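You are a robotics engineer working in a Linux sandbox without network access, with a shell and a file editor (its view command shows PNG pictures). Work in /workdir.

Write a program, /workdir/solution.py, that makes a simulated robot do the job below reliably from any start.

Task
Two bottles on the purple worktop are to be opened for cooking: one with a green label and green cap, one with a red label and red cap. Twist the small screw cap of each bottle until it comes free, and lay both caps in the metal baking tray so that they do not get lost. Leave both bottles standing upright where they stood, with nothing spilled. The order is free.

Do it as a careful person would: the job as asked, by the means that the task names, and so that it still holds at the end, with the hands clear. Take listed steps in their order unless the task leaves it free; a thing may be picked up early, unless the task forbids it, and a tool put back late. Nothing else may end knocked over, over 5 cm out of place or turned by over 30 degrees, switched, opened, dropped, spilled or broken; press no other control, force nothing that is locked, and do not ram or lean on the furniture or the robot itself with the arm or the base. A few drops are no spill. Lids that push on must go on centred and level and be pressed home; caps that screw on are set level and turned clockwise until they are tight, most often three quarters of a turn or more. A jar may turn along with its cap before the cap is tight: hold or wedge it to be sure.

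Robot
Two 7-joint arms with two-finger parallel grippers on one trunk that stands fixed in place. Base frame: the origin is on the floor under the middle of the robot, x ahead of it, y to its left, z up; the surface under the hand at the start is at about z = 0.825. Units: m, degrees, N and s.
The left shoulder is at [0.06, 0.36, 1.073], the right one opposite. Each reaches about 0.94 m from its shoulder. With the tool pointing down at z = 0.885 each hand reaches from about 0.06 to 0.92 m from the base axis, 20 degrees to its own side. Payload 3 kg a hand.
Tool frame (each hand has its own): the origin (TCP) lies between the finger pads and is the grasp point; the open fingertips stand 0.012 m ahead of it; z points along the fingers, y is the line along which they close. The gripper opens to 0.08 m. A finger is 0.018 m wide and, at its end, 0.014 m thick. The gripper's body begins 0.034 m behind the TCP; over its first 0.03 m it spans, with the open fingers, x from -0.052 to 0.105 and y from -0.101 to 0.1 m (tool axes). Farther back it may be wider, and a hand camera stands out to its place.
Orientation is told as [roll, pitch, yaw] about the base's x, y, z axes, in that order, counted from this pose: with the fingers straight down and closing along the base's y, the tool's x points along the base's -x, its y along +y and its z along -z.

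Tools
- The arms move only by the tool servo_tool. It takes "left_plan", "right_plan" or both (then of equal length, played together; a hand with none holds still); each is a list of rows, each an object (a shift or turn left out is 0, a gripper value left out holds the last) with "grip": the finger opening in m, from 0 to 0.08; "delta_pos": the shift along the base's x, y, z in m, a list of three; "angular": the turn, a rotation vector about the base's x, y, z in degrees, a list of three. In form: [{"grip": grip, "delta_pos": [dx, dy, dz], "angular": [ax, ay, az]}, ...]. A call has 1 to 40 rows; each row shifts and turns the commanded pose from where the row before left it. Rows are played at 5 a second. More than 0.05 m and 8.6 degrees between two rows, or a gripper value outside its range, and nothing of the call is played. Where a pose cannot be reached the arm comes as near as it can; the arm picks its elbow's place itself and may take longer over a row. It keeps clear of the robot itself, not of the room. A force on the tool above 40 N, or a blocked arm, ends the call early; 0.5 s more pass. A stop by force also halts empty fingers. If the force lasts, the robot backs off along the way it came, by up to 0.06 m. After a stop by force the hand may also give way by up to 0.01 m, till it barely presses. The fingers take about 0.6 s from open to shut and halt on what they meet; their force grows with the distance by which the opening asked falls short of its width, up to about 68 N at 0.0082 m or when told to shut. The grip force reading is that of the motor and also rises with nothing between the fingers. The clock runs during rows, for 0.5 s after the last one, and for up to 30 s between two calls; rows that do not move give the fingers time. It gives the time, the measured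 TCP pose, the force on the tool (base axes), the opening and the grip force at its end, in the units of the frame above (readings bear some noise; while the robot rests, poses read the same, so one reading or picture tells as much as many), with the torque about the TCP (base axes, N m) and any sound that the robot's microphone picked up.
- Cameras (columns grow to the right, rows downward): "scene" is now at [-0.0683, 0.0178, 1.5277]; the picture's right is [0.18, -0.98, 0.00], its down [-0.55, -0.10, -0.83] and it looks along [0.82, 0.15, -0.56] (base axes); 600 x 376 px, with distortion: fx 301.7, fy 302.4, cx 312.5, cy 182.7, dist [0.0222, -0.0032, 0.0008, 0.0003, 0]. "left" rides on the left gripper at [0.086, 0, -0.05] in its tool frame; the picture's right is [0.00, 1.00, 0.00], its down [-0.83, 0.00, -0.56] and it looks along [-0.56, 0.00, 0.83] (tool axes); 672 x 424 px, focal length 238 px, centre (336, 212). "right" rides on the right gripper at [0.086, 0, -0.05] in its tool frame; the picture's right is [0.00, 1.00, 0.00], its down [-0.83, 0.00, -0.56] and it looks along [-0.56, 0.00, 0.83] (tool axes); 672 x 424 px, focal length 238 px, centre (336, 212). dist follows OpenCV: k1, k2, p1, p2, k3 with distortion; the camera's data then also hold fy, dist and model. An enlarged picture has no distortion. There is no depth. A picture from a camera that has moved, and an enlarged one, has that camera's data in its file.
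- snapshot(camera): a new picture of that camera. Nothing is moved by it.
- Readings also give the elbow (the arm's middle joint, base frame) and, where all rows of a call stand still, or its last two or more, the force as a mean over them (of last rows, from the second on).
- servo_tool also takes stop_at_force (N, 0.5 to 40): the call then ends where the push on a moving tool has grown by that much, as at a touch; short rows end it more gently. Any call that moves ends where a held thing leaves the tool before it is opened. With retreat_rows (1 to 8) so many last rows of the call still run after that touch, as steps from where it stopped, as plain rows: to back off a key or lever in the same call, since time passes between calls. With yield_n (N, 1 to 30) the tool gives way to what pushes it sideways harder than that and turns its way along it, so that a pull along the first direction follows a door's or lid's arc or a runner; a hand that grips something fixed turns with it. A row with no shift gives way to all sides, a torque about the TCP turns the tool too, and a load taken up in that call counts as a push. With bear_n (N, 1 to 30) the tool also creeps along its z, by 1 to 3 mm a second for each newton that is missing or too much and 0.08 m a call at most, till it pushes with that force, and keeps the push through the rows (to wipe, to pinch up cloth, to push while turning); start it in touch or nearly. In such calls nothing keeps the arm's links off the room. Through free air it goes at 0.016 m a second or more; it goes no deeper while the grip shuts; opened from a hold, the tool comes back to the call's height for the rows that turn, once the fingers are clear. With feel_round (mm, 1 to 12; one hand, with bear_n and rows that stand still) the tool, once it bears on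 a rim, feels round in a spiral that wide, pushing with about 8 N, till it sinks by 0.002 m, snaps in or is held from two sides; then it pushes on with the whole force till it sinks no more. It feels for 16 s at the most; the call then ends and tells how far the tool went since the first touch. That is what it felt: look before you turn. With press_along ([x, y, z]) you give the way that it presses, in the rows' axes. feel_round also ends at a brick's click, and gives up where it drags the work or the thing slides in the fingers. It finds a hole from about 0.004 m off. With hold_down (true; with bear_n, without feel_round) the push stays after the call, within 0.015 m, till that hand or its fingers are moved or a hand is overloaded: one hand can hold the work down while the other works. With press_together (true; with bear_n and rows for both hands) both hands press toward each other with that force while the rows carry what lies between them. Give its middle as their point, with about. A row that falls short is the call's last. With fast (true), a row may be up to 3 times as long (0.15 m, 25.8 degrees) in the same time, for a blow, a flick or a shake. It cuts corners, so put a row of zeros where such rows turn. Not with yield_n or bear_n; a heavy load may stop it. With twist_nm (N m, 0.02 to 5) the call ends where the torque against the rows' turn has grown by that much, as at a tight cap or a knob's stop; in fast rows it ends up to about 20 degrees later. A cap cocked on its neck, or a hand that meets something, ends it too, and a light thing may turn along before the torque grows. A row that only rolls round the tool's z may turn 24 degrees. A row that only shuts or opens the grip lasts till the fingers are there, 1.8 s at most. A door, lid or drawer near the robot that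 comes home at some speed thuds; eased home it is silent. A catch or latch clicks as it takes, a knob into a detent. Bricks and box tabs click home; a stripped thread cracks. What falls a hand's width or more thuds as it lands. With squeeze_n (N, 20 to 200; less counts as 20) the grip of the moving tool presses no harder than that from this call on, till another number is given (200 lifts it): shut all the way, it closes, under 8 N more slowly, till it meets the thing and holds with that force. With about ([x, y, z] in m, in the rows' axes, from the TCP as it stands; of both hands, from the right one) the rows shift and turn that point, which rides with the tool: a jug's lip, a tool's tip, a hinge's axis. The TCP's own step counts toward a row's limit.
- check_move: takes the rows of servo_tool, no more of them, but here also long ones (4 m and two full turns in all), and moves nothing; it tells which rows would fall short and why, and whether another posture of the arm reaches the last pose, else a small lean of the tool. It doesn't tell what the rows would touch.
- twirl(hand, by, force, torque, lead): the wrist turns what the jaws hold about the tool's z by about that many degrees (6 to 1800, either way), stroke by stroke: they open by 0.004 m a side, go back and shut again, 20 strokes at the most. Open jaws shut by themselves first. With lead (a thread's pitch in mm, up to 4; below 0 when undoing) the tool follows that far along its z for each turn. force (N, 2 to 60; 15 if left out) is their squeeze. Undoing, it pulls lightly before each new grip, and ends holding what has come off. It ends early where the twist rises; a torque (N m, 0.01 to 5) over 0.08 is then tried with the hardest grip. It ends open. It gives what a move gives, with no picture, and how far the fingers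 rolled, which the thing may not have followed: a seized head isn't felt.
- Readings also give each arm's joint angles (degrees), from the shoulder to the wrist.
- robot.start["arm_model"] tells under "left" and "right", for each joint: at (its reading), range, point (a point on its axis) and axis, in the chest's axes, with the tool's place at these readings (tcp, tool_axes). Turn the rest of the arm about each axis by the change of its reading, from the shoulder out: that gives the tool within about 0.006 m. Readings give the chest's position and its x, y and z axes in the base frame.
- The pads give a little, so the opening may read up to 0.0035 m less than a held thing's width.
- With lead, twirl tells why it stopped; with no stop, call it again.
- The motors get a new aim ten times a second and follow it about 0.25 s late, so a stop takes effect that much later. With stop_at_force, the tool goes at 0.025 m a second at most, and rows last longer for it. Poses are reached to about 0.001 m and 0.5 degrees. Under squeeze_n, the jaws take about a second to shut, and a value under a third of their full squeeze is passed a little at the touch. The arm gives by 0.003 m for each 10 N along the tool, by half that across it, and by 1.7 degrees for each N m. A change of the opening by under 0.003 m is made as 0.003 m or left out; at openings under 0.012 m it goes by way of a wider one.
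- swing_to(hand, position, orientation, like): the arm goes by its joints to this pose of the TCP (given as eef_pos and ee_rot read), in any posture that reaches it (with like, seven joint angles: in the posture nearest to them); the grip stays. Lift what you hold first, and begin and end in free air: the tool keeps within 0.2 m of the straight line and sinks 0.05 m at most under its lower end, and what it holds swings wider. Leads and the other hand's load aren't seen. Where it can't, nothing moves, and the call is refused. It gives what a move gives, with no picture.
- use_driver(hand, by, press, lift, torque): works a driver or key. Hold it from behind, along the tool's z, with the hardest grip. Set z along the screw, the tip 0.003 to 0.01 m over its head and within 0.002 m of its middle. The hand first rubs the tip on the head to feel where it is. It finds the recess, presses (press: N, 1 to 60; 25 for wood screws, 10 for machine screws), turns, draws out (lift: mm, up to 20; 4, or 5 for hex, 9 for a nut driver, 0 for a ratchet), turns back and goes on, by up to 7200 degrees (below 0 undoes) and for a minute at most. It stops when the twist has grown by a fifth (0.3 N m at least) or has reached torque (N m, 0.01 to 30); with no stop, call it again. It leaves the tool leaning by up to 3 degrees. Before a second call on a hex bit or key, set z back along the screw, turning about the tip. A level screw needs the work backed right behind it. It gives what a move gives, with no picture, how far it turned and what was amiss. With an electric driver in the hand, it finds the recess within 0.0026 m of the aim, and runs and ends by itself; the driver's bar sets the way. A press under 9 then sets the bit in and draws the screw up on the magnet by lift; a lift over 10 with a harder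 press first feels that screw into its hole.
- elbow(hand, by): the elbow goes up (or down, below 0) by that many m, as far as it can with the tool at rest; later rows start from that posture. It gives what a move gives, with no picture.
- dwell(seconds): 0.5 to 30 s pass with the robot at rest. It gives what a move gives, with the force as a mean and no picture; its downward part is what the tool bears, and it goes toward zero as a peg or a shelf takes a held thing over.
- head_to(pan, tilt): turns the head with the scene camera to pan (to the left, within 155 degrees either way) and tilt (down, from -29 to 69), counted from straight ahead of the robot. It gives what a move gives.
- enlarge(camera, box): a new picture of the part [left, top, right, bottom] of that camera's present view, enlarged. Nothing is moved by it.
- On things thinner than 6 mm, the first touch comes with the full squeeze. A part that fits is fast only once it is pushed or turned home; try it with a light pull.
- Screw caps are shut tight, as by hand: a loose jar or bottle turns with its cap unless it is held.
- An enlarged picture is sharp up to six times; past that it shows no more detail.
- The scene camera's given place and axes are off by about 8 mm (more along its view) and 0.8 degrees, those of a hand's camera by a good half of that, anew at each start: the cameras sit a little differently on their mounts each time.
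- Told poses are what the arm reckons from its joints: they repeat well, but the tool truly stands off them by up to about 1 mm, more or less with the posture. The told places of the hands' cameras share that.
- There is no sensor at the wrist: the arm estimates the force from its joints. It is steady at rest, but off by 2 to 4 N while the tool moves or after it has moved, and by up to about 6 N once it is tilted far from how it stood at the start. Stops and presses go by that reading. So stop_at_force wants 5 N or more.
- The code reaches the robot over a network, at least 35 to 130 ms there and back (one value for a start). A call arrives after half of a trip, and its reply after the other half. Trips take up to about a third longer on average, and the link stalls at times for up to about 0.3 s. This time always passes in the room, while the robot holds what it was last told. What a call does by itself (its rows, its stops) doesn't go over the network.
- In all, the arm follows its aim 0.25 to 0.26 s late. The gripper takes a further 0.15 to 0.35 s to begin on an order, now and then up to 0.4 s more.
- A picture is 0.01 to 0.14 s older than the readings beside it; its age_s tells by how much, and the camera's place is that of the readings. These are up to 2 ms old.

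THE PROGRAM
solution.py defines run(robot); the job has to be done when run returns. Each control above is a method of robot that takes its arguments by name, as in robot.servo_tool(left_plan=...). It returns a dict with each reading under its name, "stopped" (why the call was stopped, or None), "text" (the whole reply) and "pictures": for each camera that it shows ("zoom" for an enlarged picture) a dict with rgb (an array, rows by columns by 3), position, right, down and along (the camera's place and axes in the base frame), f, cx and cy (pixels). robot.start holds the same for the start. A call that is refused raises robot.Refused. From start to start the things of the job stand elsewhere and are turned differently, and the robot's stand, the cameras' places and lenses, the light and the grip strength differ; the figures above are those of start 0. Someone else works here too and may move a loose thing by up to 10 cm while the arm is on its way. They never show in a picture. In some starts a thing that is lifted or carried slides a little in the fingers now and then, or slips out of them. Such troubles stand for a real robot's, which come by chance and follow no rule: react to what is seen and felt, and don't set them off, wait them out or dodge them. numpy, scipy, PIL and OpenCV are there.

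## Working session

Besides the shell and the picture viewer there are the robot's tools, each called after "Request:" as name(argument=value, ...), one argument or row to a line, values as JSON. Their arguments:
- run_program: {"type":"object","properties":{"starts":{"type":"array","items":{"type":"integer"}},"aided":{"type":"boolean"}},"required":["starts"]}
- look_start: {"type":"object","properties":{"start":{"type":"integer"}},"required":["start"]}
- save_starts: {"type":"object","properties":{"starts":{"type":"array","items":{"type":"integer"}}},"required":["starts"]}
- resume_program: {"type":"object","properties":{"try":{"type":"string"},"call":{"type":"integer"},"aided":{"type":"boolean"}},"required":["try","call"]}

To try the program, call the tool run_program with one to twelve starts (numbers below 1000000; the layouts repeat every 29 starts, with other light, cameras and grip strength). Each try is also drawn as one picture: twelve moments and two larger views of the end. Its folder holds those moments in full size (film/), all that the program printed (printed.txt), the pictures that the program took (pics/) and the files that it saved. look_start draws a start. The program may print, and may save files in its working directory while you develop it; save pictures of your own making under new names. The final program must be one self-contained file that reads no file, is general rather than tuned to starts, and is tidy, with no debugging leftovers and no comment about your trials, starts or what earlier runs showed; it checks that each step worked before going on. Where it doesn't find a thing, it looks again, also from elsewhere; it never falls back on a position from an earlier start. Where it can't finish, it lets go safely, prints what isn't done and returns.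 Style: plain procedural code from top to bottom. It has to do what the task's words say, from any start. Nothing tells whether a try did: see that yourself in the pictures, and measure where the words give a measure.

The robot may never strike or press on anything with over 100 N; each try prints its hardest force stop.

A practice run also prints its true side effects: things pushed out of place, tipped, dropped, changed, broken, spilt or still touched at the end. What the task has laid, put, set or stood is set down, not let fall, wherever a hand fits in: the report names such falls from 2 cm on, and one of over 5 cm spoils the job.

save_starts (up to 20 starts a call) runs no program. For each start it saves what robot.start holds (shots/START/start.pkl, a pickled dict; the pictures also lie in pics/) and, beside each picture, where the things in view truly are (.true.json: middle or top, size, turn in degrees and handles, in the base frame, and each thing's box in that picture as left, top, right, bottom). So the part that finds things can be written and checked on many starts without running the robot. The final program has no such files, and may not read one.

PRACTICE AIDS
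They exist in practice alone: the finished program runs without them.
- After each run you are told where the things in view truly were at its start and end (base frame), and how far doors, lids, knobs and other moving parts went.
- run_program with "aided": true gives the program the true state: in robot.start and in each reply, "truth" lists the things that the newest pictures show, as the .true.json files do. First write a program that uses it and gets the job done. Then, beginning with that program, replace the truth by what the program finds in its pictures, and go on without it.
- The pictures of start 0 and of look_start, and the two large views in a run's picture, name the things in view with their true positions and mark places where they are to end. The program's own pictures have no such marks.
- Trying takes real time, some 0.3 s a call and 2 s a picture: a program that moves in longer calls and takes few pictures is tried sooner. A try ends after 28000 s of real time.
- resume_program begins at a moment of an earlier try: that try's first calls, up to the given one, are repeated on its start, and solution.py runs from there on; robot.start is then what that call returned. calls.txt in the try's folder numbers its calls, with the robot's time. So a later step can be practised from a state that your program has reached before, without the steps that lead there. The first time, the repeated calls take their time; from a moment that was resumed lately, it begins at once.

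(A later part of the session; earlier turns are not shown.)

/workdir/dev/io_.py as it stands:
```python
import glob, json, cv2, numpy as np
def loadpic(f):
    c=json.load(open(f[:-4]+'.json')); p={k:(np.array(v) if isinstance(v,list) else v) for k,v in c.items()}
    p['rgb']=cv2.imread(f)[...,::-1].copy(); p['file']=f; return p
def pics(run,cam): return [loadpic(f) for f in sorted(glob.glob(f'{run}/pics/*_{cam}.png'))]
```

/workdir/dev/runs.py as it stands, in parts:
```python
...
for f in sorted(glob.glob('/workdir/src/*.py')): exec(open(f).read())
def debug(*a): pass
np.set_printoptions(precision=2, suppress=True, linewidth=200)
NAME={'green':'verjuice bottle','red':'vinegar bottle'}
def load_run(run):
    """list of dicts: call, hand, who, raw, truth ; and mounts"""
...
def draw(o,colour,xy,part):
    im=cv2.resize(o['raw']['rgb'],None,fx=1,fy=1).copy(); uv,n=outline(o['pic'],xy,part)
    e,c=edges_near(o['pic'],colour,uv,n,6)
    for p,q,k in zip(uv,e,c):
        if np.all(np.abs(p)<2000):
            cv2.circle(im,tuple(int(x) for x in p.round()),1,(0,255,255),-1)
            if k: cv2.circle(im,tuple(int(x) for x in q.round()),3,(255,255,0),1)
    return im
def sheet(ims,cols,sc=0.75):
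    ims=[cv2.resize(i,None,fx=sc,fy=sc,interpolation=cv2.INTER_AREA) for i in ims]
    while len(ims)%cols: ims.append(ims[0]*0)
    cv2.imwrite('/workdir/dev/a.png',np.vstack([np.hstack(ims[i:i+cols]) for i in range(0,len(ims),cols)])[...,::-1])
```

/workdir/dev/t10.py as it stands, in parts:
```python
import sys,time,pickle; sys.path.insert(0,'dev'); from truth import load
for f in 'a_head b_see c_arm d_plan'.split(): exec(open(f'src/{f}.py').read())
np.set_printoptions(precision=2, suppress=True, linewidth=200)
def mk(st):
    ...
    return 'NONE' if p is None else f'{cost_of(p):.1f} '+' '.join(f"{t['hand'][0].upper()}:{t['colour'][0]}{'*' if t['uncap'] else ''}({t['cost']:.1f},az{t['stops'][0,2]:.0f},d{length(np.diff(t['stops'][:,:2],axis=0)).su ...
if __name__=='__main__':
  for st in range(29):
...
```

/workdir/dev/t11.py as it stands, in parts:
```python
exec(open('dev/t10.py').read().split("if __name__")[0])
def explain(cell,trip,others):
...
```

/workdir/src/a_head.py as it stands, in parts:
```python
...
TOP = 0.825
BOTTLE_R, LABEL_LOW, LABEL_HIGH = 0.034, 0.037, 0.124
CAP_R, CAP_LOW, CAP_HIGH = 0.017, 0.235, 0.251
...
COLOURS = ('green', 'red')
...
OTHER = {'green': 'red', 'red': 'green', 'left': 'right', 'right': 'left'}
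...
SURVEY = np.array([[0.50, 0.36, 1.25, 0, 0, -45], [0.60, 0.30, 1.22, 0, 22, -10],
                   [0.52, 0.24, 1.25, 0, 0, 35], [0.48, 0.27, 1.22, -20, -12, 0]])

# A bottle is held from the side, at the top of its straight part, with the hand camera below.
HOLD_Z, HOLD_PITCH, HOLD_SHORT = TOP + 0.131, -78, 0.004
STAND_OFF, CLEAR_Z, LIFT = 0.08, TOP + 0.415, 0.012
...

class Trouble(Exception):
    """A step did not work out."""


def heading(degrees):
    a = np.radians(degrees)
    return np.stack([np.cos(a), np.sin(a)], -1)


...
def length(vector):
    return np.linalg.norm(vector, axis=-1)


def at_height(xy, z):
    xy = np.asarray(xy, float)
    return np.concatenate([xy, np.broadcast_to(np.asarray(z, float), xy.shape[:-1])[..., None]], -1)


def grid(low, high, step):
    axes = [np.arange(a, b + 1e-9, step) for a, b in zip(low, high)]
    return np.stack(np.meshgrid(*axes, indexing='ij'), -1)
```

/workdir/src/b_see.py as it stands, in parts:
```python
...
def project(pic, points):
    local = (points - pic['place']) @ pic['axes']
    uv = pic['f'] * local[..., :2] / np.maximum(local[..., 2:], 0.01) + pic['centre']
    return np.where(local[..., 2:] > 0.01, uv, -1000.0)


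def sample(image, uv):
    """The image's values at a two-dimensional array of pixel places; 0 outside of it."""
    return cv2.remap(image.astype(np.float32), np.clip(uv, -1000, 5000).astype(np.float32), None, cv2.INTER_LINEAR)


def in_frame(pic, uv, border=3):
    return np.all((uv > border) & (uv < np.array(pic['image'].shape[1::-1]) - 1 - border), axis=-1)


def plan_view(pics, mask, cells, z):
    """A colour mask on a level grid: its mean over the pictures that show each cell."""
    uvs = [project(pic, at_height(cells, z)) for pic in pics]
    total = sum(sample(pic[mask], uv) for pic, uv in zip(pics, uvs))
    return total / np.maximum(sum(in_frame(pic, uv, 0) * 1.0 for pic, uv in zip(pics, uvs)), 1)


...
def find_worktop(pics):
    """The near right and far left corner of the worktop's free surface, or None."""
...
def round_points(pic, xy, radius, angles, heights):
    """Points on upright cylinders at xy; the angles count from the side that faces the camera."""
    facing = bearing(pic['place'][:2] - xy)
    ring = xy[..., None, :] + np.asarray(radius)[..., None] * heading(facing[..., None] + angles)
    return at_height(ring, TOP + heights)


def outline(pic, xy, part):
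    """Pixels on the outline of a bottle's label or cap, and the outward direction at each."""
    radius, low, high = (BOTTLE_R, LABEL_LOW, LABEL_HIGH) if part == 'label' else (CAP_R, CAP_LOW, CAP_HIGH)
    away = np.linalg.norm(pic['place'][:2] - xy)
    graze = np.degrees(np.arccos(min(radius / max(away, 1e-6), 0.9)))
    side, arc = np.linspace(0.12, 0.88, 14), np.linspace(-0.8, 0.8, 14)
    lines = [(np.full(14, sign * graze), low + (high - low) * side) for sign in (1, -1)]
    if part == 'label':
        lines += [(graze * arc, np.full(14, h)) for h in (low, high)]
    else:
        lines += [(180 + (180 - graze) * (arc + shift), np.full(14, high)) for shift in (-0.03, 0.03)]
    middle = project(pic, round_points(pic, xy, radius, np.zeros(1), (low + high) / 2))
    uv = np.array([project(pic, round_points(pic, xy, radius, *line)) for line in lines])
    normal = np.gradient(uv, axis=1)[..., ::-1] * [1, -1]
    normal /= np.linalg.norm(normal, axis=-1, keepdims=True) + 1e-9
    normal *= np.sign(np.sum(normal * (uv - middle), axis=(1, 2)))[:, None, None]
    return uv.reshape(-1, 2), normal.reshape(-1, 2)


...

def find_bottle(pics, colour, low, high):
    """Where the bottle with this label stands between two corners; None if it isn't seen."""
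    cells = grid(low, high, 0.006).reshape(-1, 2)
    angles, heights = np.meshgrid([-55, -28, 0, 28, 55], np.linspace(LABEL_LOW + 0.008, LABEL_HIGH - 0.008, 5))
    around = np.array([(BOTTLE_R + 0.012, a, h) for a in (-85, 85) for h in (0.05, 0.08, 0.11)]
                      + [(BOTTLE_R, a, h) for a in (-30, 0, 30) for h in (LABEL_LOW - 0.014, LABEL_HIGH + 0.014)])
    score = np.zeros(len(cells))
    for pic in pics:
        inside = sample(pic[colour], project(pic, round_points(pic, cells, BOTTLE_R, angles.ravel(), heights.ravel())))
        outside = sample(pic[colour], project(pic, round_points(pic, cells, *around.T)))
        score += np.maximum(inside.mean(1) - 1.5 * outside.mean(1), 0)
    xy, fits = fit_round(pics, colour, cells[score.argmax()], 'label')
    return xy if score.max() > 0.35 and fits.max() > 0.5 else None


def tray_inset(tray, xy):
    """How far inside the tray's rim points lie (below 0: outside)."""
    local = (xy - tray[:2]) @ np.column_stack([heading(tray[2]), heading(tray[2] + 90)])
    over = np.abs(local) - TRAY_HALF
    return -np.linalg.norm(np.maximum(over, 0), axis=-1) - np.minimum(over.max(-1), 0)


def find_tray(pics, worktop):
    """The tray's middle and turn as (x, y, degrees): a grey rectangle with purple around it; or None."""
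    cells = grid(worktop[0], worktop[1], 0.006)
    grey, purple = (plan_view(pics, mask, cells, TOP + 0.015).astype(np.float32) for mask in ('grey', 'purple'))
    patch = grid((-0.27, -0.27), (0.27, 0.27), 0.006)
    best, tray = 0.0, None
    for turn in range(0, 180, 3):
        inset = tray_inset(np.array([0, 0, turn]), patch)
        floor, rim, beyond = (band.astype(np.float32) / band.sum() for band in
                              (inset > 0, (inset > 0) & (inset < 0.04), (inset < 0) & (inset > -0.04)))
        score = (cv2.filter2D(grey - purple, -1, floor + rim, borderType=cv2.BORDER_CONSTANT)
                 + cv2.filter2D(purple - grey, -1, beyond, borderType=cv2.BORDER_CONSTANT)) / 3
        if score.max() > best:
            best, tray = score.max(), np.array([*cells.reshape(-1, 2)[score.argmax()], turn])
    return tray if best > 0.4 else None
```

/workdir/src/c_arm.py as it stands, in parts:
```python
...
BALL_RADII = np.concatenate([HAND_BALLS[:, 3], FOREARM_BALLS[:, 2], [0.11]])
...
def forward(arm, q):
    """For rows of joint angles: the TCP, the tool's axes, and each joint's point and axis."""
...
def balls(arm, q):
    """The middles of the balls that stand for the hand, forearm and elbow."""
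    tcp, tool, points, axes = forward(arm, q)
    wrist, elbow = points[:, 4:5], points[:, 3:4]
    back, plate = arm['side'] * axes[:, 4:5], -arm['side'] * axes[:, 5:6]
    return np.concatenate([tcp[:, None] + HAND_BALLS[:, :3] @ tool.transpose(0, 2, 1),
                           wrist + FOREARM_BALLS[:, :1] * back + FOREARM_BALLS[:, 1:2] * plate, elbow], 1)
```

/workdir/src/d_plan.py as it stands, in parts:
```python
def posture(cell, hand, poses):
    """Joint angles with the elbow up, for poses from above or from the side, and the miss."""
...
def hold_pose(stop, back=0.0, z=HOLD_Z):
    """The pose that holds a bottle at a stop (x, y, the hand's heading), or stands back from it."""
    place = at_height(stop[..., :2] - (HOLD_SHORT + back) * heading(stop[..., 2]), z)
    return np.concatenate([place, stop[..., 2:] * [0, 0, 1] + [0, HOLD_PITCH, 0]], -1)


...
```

View /workdir/dev/a.png

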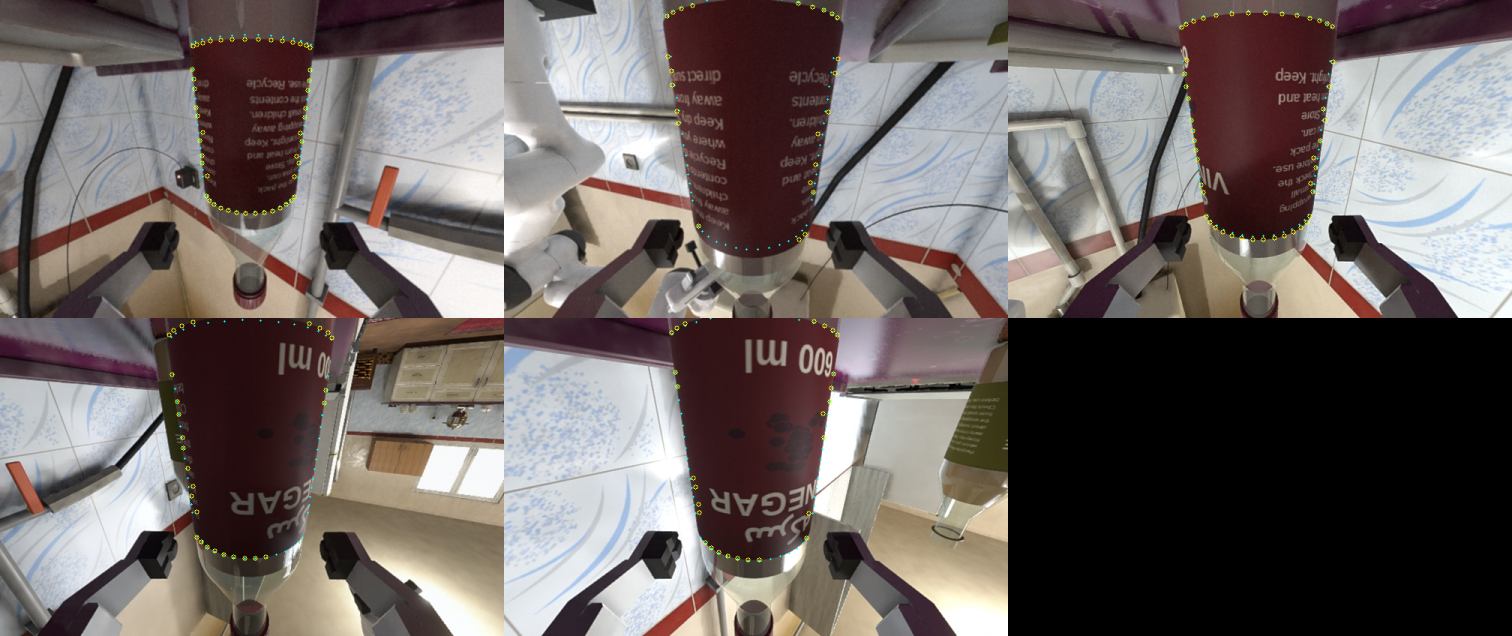

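```bash
cd /workdir && python3 - <<'EOF'
p='/workdir/src/b_see.py'; s=open(p).read()
old=s[s.index("def outline("):s.index("def find_bottle(")]
new='''def outline(pic, place, part):
    """Pixels on the outline of a label or cap, and the outward direction at each.

    The place is the bottle's (x, y) and how much higher than usual the part sits.
    """
    radius, low, high = (BOTTLE_R, LABEL_LOW, LABEL_HIGH) if part == 'label' else (CAP_R, CAP_LOW, CAP_HIGH)
    xy, low, high = place[:2], low + place[2], high + place[2]
    graze = np.degrees(np.arccos(min(radius / max(length(pic['place'][:2] - xy), 1e-6), 0.9)))
    side, arc = np.linspace(0.12, 0.88, 14), np.linspace(-0.8, 0.8, 14)
    lines = [(np.full(14, sign * graze), low + (high - low) * side) for sign in (1, -1)]
    if part == 'label':
        lines += [(graze * arc, np.full(14, h)) for h in (low, high)]
    else:
        lines += [(180 + (180 - graze) * (arc + shift), np.full(14, high)) for shift in (-0.03, 0.03)]
    middle = project(pic, round_points(pic, xy, radius, np.zeros(1), (low + high) / 2))
    uv = np.array([project(pic, round_points(pic, xy, radius, *line)) for line in lines])
    normal = np.gradient(uv, axis=1)[..., ::-1] * [1, -1]
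    normal /= length(normal)[..., None] + 1e-9
    normal *= np.sign(np.sum(normal * (uv - middle), axis=(1, 2)))[:, None, None]
    return uv.reshape(-1, 2), normal.reshape(-1, 2)


def edges_near(image, mask, uv, normal, reach):
    """Where a mask's colour ends along each normal, within reach pixels; and where that is clear."""
    gap = 10
    steps = np.arange(-reach - gap / 4, reach + gap / 4 + 0.01, 0.25)
    path = uv[:, None] + steps[:, None] * normal[:, None]
    inside, rgb = sample(mask, path), sample(image, path)
    change = length(rgb[:, gap + 3:3 - gap] - rgb[:, gap - 3:-3 - gap])
    ends = np.clip(inside[:, :-2 * gap] - inside[:, 2 * gap:], 0, 1)
    best = np.argmax(change * ends, axis=1)
    each = np.arange(len(uv))
    return path[each, best + gap], ends[each, best] > 0.4


def fit_round(pics, colour, place, part, play=0.001):
    """Fit a label's or cap's outline, with about that much play in its height.

    Gives its place and, for each picture, the share of the outline in view that fits.
    """
    middle = at_height(place[:2], TOP + (LABEL_HIGH / 1.5 if part == 'label' else CAP_HIGH))
    pixels = [max((middle - pic['place']) @ pic['axes'][:, 2], 0.04) / pic['f'] for pic in pics]
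    masks = [cv2.morphologyEx(pic[colour], cv2.MORPH_CLOSE, np.ones((2 * int(0.003 / pixel) + 1,) * 2))  # hides print
             for pic, pixel in zip(pics, pixels)]
    for reach in (0.008, 0.004, 0.002, 0.002):
        marks = []
        for pic, mask, pixel in zip(pics, masks, pixels):
            uv, normal = outline(pic, place, part)
            edge, clear = edges_near(pic['image'], mask, uv, normal, max(reach / pixel, 2.0))
            marks.append((pic, edge, normal / max(1, 0.0008 / pixel), clear, in_frame(pic, uv)))
        clear, shown = (np.array([mark[k] for mark in marks]) for k in (3, 4))

        def miss(guess):
            return np.array([np.sum((outline(pic, guess, part)[0] - edge) * way, 1) for pic, edge, way, *_ in marks])

        place = least_squares(lambda guess: np.append(miss(guess)[clear & shown], [guess[2] / play] * 4), place,
                              loss='cauchy', f_scale=300 * reach, x_scale=0.001, max_nfev=15).x
    return place, np.sum((np.abs(miss(place)) < 1.3) & clear & shown, 1) / np.maximum(shown.sum(1), 40)


'''
s=s.replace(old,new)
s=s.replace("""    xy, fits = fit_round(pics, colour, cells[score.argmax()], 'label')
    return xy if score.max() > 0.35 and fits.max() > 0.5 else None""","""    place, fits = fit_round(pics, colour, at_height(cells[score.argmax()], 0.0), 'label')
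    debug('find_bottle', colour, place * 1000, round(score.max(), 2), fits.round(2))
    return place[:2] if score.max() > 0.35 and fits.max() > 0.45 and abs(place[2]) < 0.006 else None""")
open(p,'w').write(s)
p='/workdir/dev/runs.py'; s=open(p).read()
s=s.replace("edges_near(o['pic'],colour,uv,n,6)","edges_near(o['pic']['image'],o['pic'][colour],uv,n,6)").replace("def debug(*a): pass","DBG=[]\ndef debug(*a): DBG.append(a)")
open(p,'w').write(s)
EOF
cat > dev/t12.py <<'EOF'
exec(open('dev/runs.py').read())
bad=[];E={}
for run in sorted(glob.glob('runs/00[67]_*')):
    R=load_run(run); line=[]
    for o in R:
        if not o['who'].startswith('take_bottle') or o['pic']['place'][2]>0.9: continue
        d={c:o['truth'][NAME[c]][:2]-o['pic']['place'][:2] for c in COLOURS}
        fw=o['pic']['axes'][:2,2]/length(o['pic']['axes'][:2,2])
        c=min(COLOURS,key=lambda c:length(d[c]-0.1*fw)); tr=o['truth'][NAME[c]][:2]
        if length(d[c])>0.2: continue
        r=find_bottle([o['pic']],c,tr-0.027,tr+0.033); _,_,pl,sc,f=DBG[-1]; pl=pl/1000
        e=pl[:2]-tr; k=int(np.argmin(np.abs(np.array([.151,.121,.096,.071])-length(d[c]))))
        row=np.argmax(np.cumsum(o['pic'][c][:,296:376].mean(1)-0.4))
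        E.setdefault(k,[]).append([e@fw*1000,(fw[0]*e[1]-fw[1]*e[0])*1000,pl[2]*1000,sc,f[0],row])
        if r is None: print(run,o['call'],k,E[k][-1]); bad.append(draw(o,c,pl,'label'))
for k in E:
    a=np.array(E[k]); print(k,len(a),'mean',a.mean(0),'sd',a.std(0),'min',a.min(0),'max',a.max(0))
print(np.array(E[3])[:,5])
if bad: sheet(bad[:9],3)
EOF
python3 dev/t12.py
cat > dev/t13.py <<'EOF'
exec(open('dev/t10.py').read().split("if __name__")[0].replace("for f in 'a_head","debug=print\nfor f in 'a_head"))
cell=mk(18)
for hand,stop in [('left',[.565,-.233,-127.6]),('right',[.741,.079,104.8]),('right',[.741,.079,98.8]),('left',[.605,-.225,-107]),('left',[.686,-.052,-111.3]),('left',[.66,-.28,-59.3])]:
    pose=hold_pose(np.array(stop),STAND_OFF,CLEAR_Z); q1=posture(cell,hand,pose[None])[0][0]; q0=cell['lookout'][hand]
    u=np.linspace(0,1,21)[:,None]; tcp=forward(cell['arms'][hand],q0+(q1-q0)*u)[0]; a,b=tcp[0],tcp[-1]; d=(b-a)/length(b-a)
    off=tcp-a; off-=np.outer(off@d,d)
    oa=balls(cell['arms'][OTHER[hand]],cell['lookout'][OTHER[hand]][None])[0]; m=balls(cell['arms'][hand],q0+(q1-q0)*u)
    print(hand,stop,q1.round(),'dev',length(off).max().round(3),'sink',(min(a[2],b[2])-tcp[:,2].min()).round(3),'arm gap',((cdist(m.reshape(-1,3),oa)-BALL_RADII).min(1).reshape(21,-1)-BALL_RADII).min().round(3),'low',(m[...,2]-BALL_RADII).min().round(3))
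EOF
python3 dev/t13.py
```

```text
runs/007_start10 113 2 [np.float64(0.5403950394880758), np.float64(0.027051647443471445), np.float64(1.3816214344463364), np.float64(0.58), np.float64(0.43), np.int64(341)]
runs/007_start10 152 3 [np.float64(0.21228135617039884), np.float64(0.2865032382509257), np.float64(0.19812021709789954), np.float64(0.58), np.float64(0.42), np.int64(423)]
runs/007_start11 89 3 [np.float64(0.08661543246699083), np.float64(-0.30071250117284876), np.float64(0.12911802128907332), np.float64(0.56), np.float64(0.33), np.int64(400)]
runs/007_start19 32 1 [np.float64(26.628427400126217), np.float64(-8.538318232390768), np.float64(-6.917290945211764), np.float64(0.7), np.float64(0.41), np.int64(273)]
runs/007_start19 34 2 [np.float64(17.744330199032383), np.float64(-7.457889618981048), np.float64(0.07638122272225917), np.float64(0.7), np.float64(0.25), np.int64(318)]
runs/007_start19 36 3 [np.float64(32.6069090677369), np.float64(-17.587273433213575), np.float64(0.010405504968113002), np.float64(0.74), np.float64(0.18), np.int64(395)]
runs/007_start19 113 2 [np.float64(-0.5098342112477005), np.float64(-0.6132401010647354), np.float64(-0.34967807934668155), np.float64(0.58), np.float64(0.37), np.int64(319)]
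runs/007_start19 150 2 [np.float64(-0.5250296526914374), np.float64(-0.4573726333123871), np.float64(-0.25620866754189325), np.float64(0.58), np.float64(0.4), np.int64(317)]
runs/007_start19 152 3 [np.float64(36.24648373735054), np.float64(-18.45968642892378), np.float64(-5.008332849836206), np.float64(0.79), np.float64(0.3), np.int64(398)]
runs/007_start26 112 3 [np.float64(-0.6899441940581307), np.float64(-0.7532422462113695), np.float64(0.11322305446366146), np.float64(0.61), np.float64(0.35), np.int64(393)]
runs/007_start7 81 3 [np.float64(0.29890042636353853), np.float64(0.08345431811466685), np.float64(-0.012005366374765217), np.float64(0.85), np.float64(0.39), np.int64(399)]
0 36 mean [ -0.43  -0.41   0.54   0.84   0.91 240.67] sd [0.79 0.59 0.72 0.09 0.08 5.41] min [ -2.38  -1.84  -0.63   0.64   0.66 230.  ] max [  1.16   0.95   1.62   0.98   1.   253.  ]
1 36 mean [  0.34  -0.61   0.39   0.83   0.87 273.08] sd [4.51 1.47 1.42 0.09 0.12 7.27] min [ -2.28  -8.54  -6.92   0.63   0.41 258.  ] max [ 26.63   0.88   1.63   1.     1.   288.  ]
2 32 mean [  0.3   -0.63   0.7    0.79   0.77 316.5 ] sd [ 3.21  1.37  0.63  0.11  0.19 10.93] min [ -1.78  -7.46  -0.35   0.58   0.25 296.  ] max [ 17.74   0.95   1.45   0.94   1.   341.  ]
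3 30 mean [  2.2   -1.57   0.18   0.73   0.58 390.37] sd [ 8.65  4.45  1.14  0.11  0.15 19.73] min [ -1.62 -18.46  -5.01   0.56   0.18 357.  ] max [ 36.25   0.86   2.62   0.91   0.79 423.  ]
[363. 365. 407. 406. 393. 394. 412. 418. 423. 414. 387. 400. 379. 376. 382. 399. 393. 382. 395. 422. 398. 419. 357. 359. 359. 370. 393. 364. 383. 399.]
left [0.565, -0.233, -127.6] [ 22.  54.  13.  36.  67.  97. -90.] dev 0.094 sink 0.0 arm gap 0.247 low 1.085
right [0.741, 0.079, 104.8] [  7.  52.  13.  39.  68.  90. -90.] dev 0.06 sink 0.0 arm gap 0.45 low 1.095
right [0.741, 0.079, 98.8] [  5.  39.  13.  60.  71.  81. -96.] dev 0.042 sink 0.0 arm gap 0.442 low 1.146
left [0.605, -0.225, -107] [  19.   29.   13.   75.   75.   73. -101.] dev 0.059 sink 0.0 arm gap 0.256 low 1.146
left [0.686, -0.052, -111.3] [  3.  41.  12.  57.  69.  96. -98.] dev 0.037 sink 0.0 arm gap 0.445 low 1.146
left [0.66, -0.28, -59.3] [  33.   23.   20.   82.  104.    6. -114.] dev 0.132 sink 0.0 arm gap 0.149 low 1.146
```

```bash
cd /workdir && cat > dev/t14.py <<'EOF'
exec(open('dev/runs.py').read())
ims=[]
for st,call,c in [(19,32,'red'),(19,36,'red'),(10,152,'red'),(1,36,'green'),(10,36,'red'),(24,36,'green')]:
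    o=[o for o in load_run(f'runs/007_start{st}') if o['call']==call][0]
    ims+=[draw(o,c,np.append(o['truth'][NAME[c]][:2],0),'label'),np.dstack([(o['pic'][c]*255).astype(np.uint8)]*3)]
sheet(ims,4,0.6)
EOF
python3 dev/t14.py
```

```text
(no output)
```

View /workdir/dev/a.png

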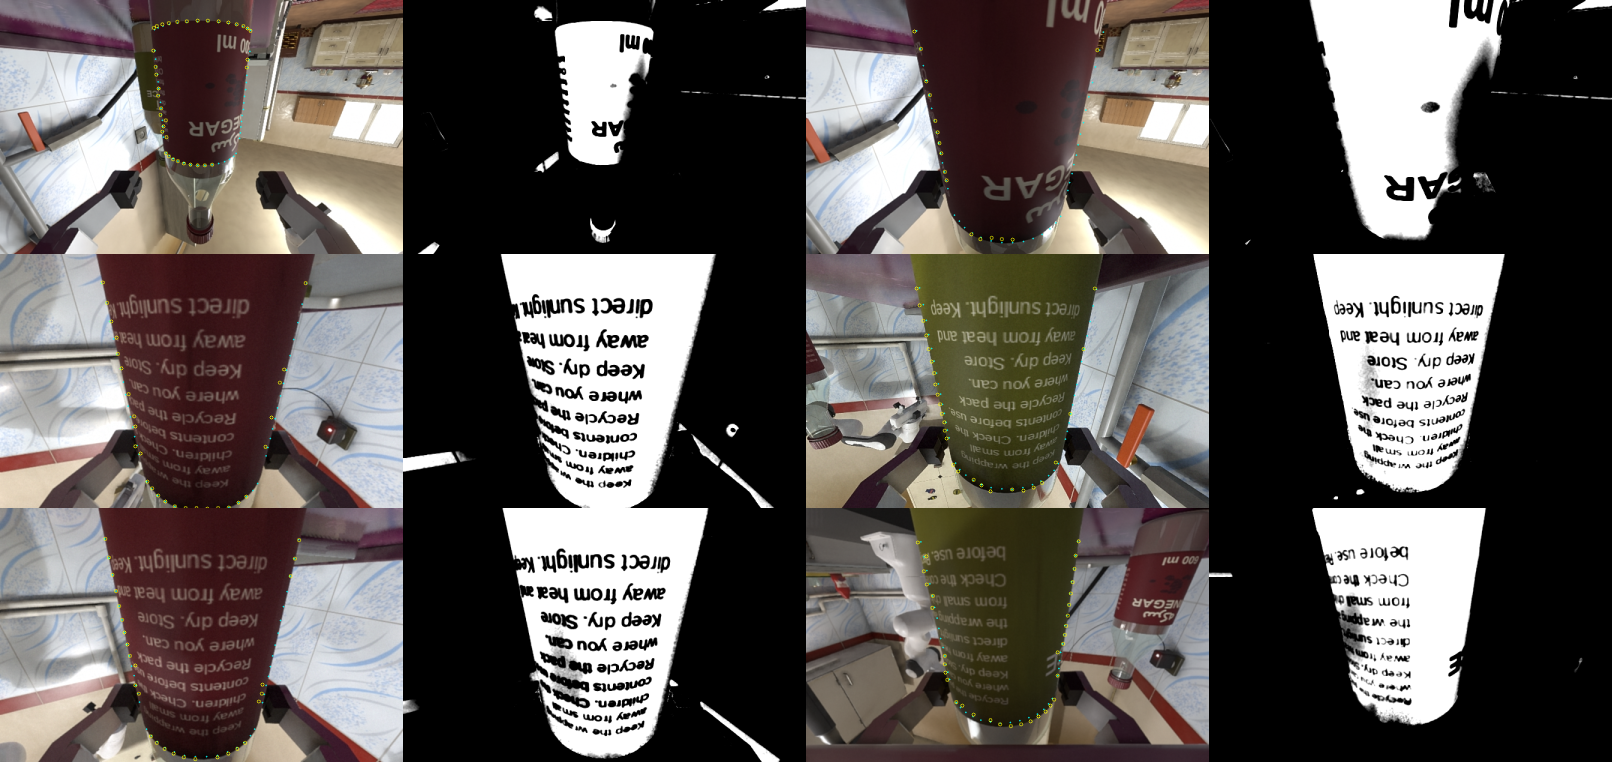

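```bash
cd /workdir && python3 - <<'EOF'
p='/workdir/src/a_head.py'; s=open(p).read()
i=s.index("# A bottle is held from the side"); j=s.index("class Trouble")
s=s[:i]+'''SURVEY_SHIFTS = np.array([[0, 0, 0, 0, 0, 0], [0.04, -0.04, 0.02, 0, -6, 0], [0.03, 0.06, 0.03, 0, 4, -8]])

# A bottle is held from the side, at the top of its straight part, with the hand camera below.
HOLD_Z, HOLD_PITCH, HOLD_SHORT, LIFT = TOP + 0.131, -78, 0.004, 0.014
STAND_OFF, BACK_OFF, ABOVE_Z, CLEAR_Z = 0.08, 0.04, TOP + 0.375, TOP + 0.415
# A cap is held from above, with the fingertips level with its lower edge.
CAP_GRIP, CAP_LOOK_Z, CAP_TRAVEL_Z = 0.012, TOP + 0.075, TOP + 0.305
BOTTLE_SQUEEZE, CAP_SQUEEZE = 62, 45
ROUNDS = 9


'''+s[j:]
s=s.replace("[0.48, 0.27, 1.22, -20, -12, 0]])\n\nSURVEY_SHIFTS","[0.48, 0.27, 1.22, -20, -12, 0]])\nSURVEY_SHIFTS")
open(p,'w').write(s)

p='/workdir/src/b_see.py'; s=open(p).read()
s=s.replace('''        place = least_squares(lambda guess: np.append(miss(guess)[clear & shown], [guess[2] / play] * 4), place,
                              loss='cauchy', f_scale=300 * reach, x_scale=0.001, max_nfev=15).x''','''        place = least_squares(lambda guess: np.append(miss(guess)[clear & shown], [(guess[2] - rise) / 0.001] * 4),
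                              place, loss='cauchy', f_scale=300 * reach, x_scale=0.001, max_nfev=15).x''')
s=s.replace('''def fit_round(pics, colour, place, part, play=0.001):
    """Fit a label's or cap's outline, with about that much play in its height.

    Gives its place and, for each picture, the share of the outline in view that fits.
    """
    middle = at_height(place[:2], TOP''','''def fit_round(pics, colour, xy, part, rise=0.0):
    """Fit a label's or cap's outline. Gives its place and, per picture, the share of it that fits."""
    place = at_height(xy, rise)
    middle = at_height(xy, TOP''')
s=s.replace("fit_round(pics, colour, at_height(cells[score.argmax()], 0.0), 'label')","fit_round(pics, colour, cells[score.argmax()], 'label')")
s=s.replace("    debug('find_bottle', colour, place * 1000, round(score.max(), 2), fits.round(2))\n","    debug('find_bottle', colour, place * 1000, round(score.max(), 2), fits.max().round(2))\n")
s=s.replace("fits.max() > 0.45 and","fits.max() > 0.55 and")
s=s.replace('''def tray_inset(''','''def label_edge(pic, colour):
    """The picture row at which the label of a held bottle ends; it changes when the bottle slides."""
    middle = int(pic['centre'][0])
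    strip = cv2.morphologyEx(pic[colour][:, middle - 40:middle + 40], cv2.MORPH_CLOSE, np.ones((15, 15)))
    return np.argmax(np.cumsum(strip.mean(1) - 0.4))


def cap_is_on(pics, colour, xy):
    """Whether a cap of this colour sits on the neck of the bottle at xy."""
    points = at_height(xy + grid((-0.008, -0.008), (0.008, 0.008), 0.004), TOP + CAP_HIGH)
    uvs = [project(pic, points) for pic in pics]
    shares = [sample(pic[colour], uv).mean() for pic, uv in zip(pics, uvs) if in_frame(pic, uv).all()]
    debug('cap_is_on', colour, np.mean(shares))
    return bool(shares) and np.mean(shares) > 0.45


def find_cap(pics, colour, low, high):
    """Where a cap of this colour lies between two corners: a small spot of it on its own; or None."""
    cells = grid(low, high, 0.003)
    apart = length(grid((-0.045, -0.045), (0.045, 0.045), 0.003))
    disc, ring = (band.astype(np.float32) / band.sum() for band in (apart < 0.016, (apart > 0.032) & (apart < 0.045)))
    total, views = 0.0, 0
    for pic in pics:
        uv = project(pic, at_height(cells, TOP + 0.013))
        total += np.maximum(cv2.filter2D(sample(pic[colour], uv), -1, disc - 2 * ring, borderType=cv2.BORDER_CONSTANT), 0)
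        views += in_frame(pic, uv)
    score = cv2.GaussianBlur(total / np.maximum(views, (len(pics) + 1) // 2), (0, 0), 2)
    debug('find_cap', colour, cells.reshape(-1, 2)[score.argmax()], score.max())
    return cells.reshape(-1, 2)[score.argmax()] if score.max() > 0.3 else None


def tray_inset(''')
old=s[s.index("def find_tray("):]
new='''def find_tray(pics, worktop, expected=None):
    """The tray's middle and turn as (x, y, degrees): a grey rectangle with purple around it; or None.

    An expected pose stands unless another one fits clearly better.
    """
    cells = grid(worktop[0], worktop[1], 0.006)
    grey, purple = (plan_view(pics, mask, cells, TOP + 0.015).astype(np.float32) for mask in ('grey', 'purple'))
    patch, turns = grid((-0.27, -0.27), (0.27, 0.27), 0.006), np.arange(0, 180, 3)
    scores = []
    for turn in turns:
        inset = tray_inset(np.array([0, 0, turn]), patch)
        floor, rim, beyond = (band.astype(np.float32) / band.sum() for band in
                              (inset > 0, (inset > 0) & (inset < 0.04), (inset < 0) & (inset > -0.04)))
        scores.append(cv2.filter2D(grey - purple, -1, floor + rim - beyond, borderType=cv2.BORDER_CONSTANT) / 3)
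    scores = np.array(scores)
    turn, row, column = np.unravel_index(scores.argmax(), scores.shape)
    if expected is not None:
        alike = np.abs((turns - expected[2] + 90) % 180 - 90) < 4
        debug('find_tray', scores.max(), scores.max() - scores[alike][:, length(cells - expected[:2]) < 0.015].max())
        if scores[alike][:, length(cells - expected[:2]) < 0.015].max() > scores.max() - 0.06:
            return expected
    return at_height(cells[row, column], turns[turn]) if scores.max() > 0.4 else None
'''
s=s.replace(old,new)
open(p,'w').write(s)
EOF
cat > dev/t15.py <<'EOF'
exec(open('dev/runs.py').read())
rng=np.random.default_rng(0)
for run in sorted(glob.glob('runs/00[67]_*')):
    R=load_run(run); first=[o['pic'] for o in R[:10]]; last=[o['pic'] for o in R[-10:]]; wt=find_worktop(first); tray=find_tray(first,wt)
    line=run[5:]+' '
    for pics,o in ((first,R[0]),(last,R[-1])):
        if o['who']!='survey': continue
        for c in COLOURS:
            tr=o['truth'][NAME[c]][:2]; xy=find_bottle(pics,c,*wt); b=DBG[-1]
            if xy is None: line+=' NONE'; continue
            cap_is_on(pics,c,xy); on=DBG[-1][2]; find_cap(pics,c,*wt)
            line+=f" | {c[0]} e{length(xy-tr)*1000:.1f} f{b[4]:.2f} on{on:.2f} cap{DBG[-1][3]:.2f}"
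    print(line)
    # tray watch
    res={}
    for k,o in enumerate(R):
        if o['who'] in('carry>watch',) or (o['who']=='lay_cap' and o['pic']['place'][2]>1.1):
            find_tray([o['pic']],wt,tray); a=DBG[-1][1:]
            sh=tray.copy(); sh[:2]+=0.05*heading(rng.uniform(0,360)); 
            try: find_tray([o['pic']],wt,sh); b=DBG[-1][2]
            except ValueError: b=9
            res.setdefault(o['who'][:5]+o['hand'][0],[]).append(f'{a[0]:.2f}/{a[1]:.2f}/{b:.2f}')
    print('      ',{k:' '.join(v) for k,v in res.items()})
EOF
python3 dev/t15.py
```

```text
006_start22  | g e0.5 f0.84 on0.39 cap0.15 | r e1.2 f0.88 on0.84 cap0.20 | g e1.1 f0.86 on0.00 cap0.60 | r e3.0 f0.89 on0.00 cap0.51
       {'carryr': '0.80/0.00/0.25 0.80/0.00/0.30', 'lay_cr': '0.53/0.00/0.08 0.73/0.00/0.31'}
007_start0  | g e0.3 f0.96 on0.83 cap0.19 | r e0.6 f0.93 on0.16 cap0.11 | g e0.3 f0.95 on0.01 cap0.84 | r e0.9 f0.95 on0.00 cap0.78
       {'carryr': '0.86/0.00/0.48 0.84/0.00/0.48 0.85/0.00/0.45 0.84/0.00/0.27', 'lay_cr': '0.51/0.00/0.09 0.67/0.00/0.09'}
007_start1  | g e0.9 f0.88 on0.49 cap0.15 | r e1.4 f0.91 on0.68 cap0.23 | g e0.7 f0.89 on0.00 cap0.75 | r e1.2 f0.95 on0.00 cap0.69
       {'carryr': '0.87/0.00/0.49 0.85/0.00/0.45', 'lay_cr': '0.69/0.00/0.33 0.59/0.00/0.28'}
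007_start10  | g e1.6 f0.91 on0.34 cap0.11 | r e0.2 f0.95 on0.75 cap0.16 | g e1.6 f0.95 on0.00 cap0.63 | r e0.3 f0.95 on0.75 cap0.16
       {'carryr': '0.83/0.00/0.32 0.77/0.00/0.18 0.76/0.00/0.32 0.74/0.00/0.25', 'lay_cr': '0.69/0.00/0.33'}
007_start11  | g e1.1 f0.89 on0.74 cap0.27 | r e0.9 f0.80 on0.75 cap0.29 | g e1.4 f0.86 on0.00 cap0.68 | r e1.4 f0.79 on0.00 cap0.68
       {'carryr': '0.84/0.00/0.28 0.83/0.00/0.30', 'lay_cr': '0.51/0.03/0.24 0.55/0.00/0.36'}
007_start14  | g e1.5 f0.88 on0.47 cap0.20 | r e1.9 f0.96 on0.58 cap0.24 | g e1.6 f0.91 on0.00 cap0.59 | r e2.5 f0.94 on0.00 cap0.58
       {'carryr': '0.78/0.00/0.24 0.78/0.00/0.32', 'lay_cr': '0.50/0.00/0.16 0.68/0.00/0.27'}
007_start17  | g e0.8 f0.91 on0.89 cap0.21 | r e1.3 f0.84 on0.13 cap0.20 | g e2.9 f0.89 on0.00 cap0.73 | r e1.4 f0.86 on0.00 cap0.59
       {'carryr': '0.86/0.00/0.24 0.87/0.00/0.41 0.85/0.00/0.40 0.87/0.00/0.28', 'lay_cr': '0.51/0.00/0.25 0.60/0.00/0.23'}
007_start18  | g e1.1 f0.88 on0.72 cap0.25 | r e0.7 f0.96 on0.69 cap0.16 | g e1.8 f0.91 on0.00 cap0.54 | r e0.7 f0.92 on0.74 cap0.16
       {'lay_cr': '0.50/0.00/0.22'}
007_start19  | g e0.4 f0.80 on0.57 cap0.19 | r e0.5 f0.77 on0.61 cap0.25 | g e1.0 f0.77 on0.00 cap0.76 | r e0.8 f0.79 on0.00 cap0.71
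       {'carryl': '0.53/0.04/0.07 0.73/0.00/0.14', 'carryr': '0.90/0.00/0.36 0.88/0.00/0.44 0.88/0.00/0.53', 'lay_cr': '0.63/0.00/0.13 0.73/0.00/0.23'}
007_start23  | g e0.3 f0.89 on0.51 cap0.19 | r e0.3 f0.98 on0.54 cap0.19 | g e0.5 f0.89 on0.00 cap0.52 | r e70.5 f0.93 on0.07 cap0.18
       {}
007_start24  | g e1.8 f0.89 on0.73 cap0.28 | r e1.8 f0.91 on0.26 cap0.20 | g e2.1 f0.82 on0.00 cap0.67 | r e1.6 f0.89 on0.00 cap0.64
       {'lay_cr': '0.46/0.00/0.20 0.71/0.00/0.36', 'carryr': '0.72/0.00/0.36 0.71/0.00/0.35'}
007_start26  | g e0.9 f0.95 on0.84 cap0.21 | r e1.0 f0.84 on0.30 cap0.14 | g e0.9 f0.96 on0.01 cap0.68 | r e1.1 f0.82 on0.00 cap0.47
       {'carryr': '0.61/0.00/0.19 0.63/0.00/0.07 0.62/0.00/0.16 0.62/0.00/0.06', 'lay_cr': '0.45/0.00/0.21 0.60/0.00/0.11', 'carryl': '0.55/0.05/0.10'}
007_start7  | g e0.4 f0.86 on0.84 cap0.22 | r e0.5 f0.91 on0.06 cap0.11 | g e0.4 f0.88 on0.00 cap0.74 NONE
       {'lay_cr': '0.52/0.00/0.14', 'carryl': '0.52/0.02/0.27'}
```

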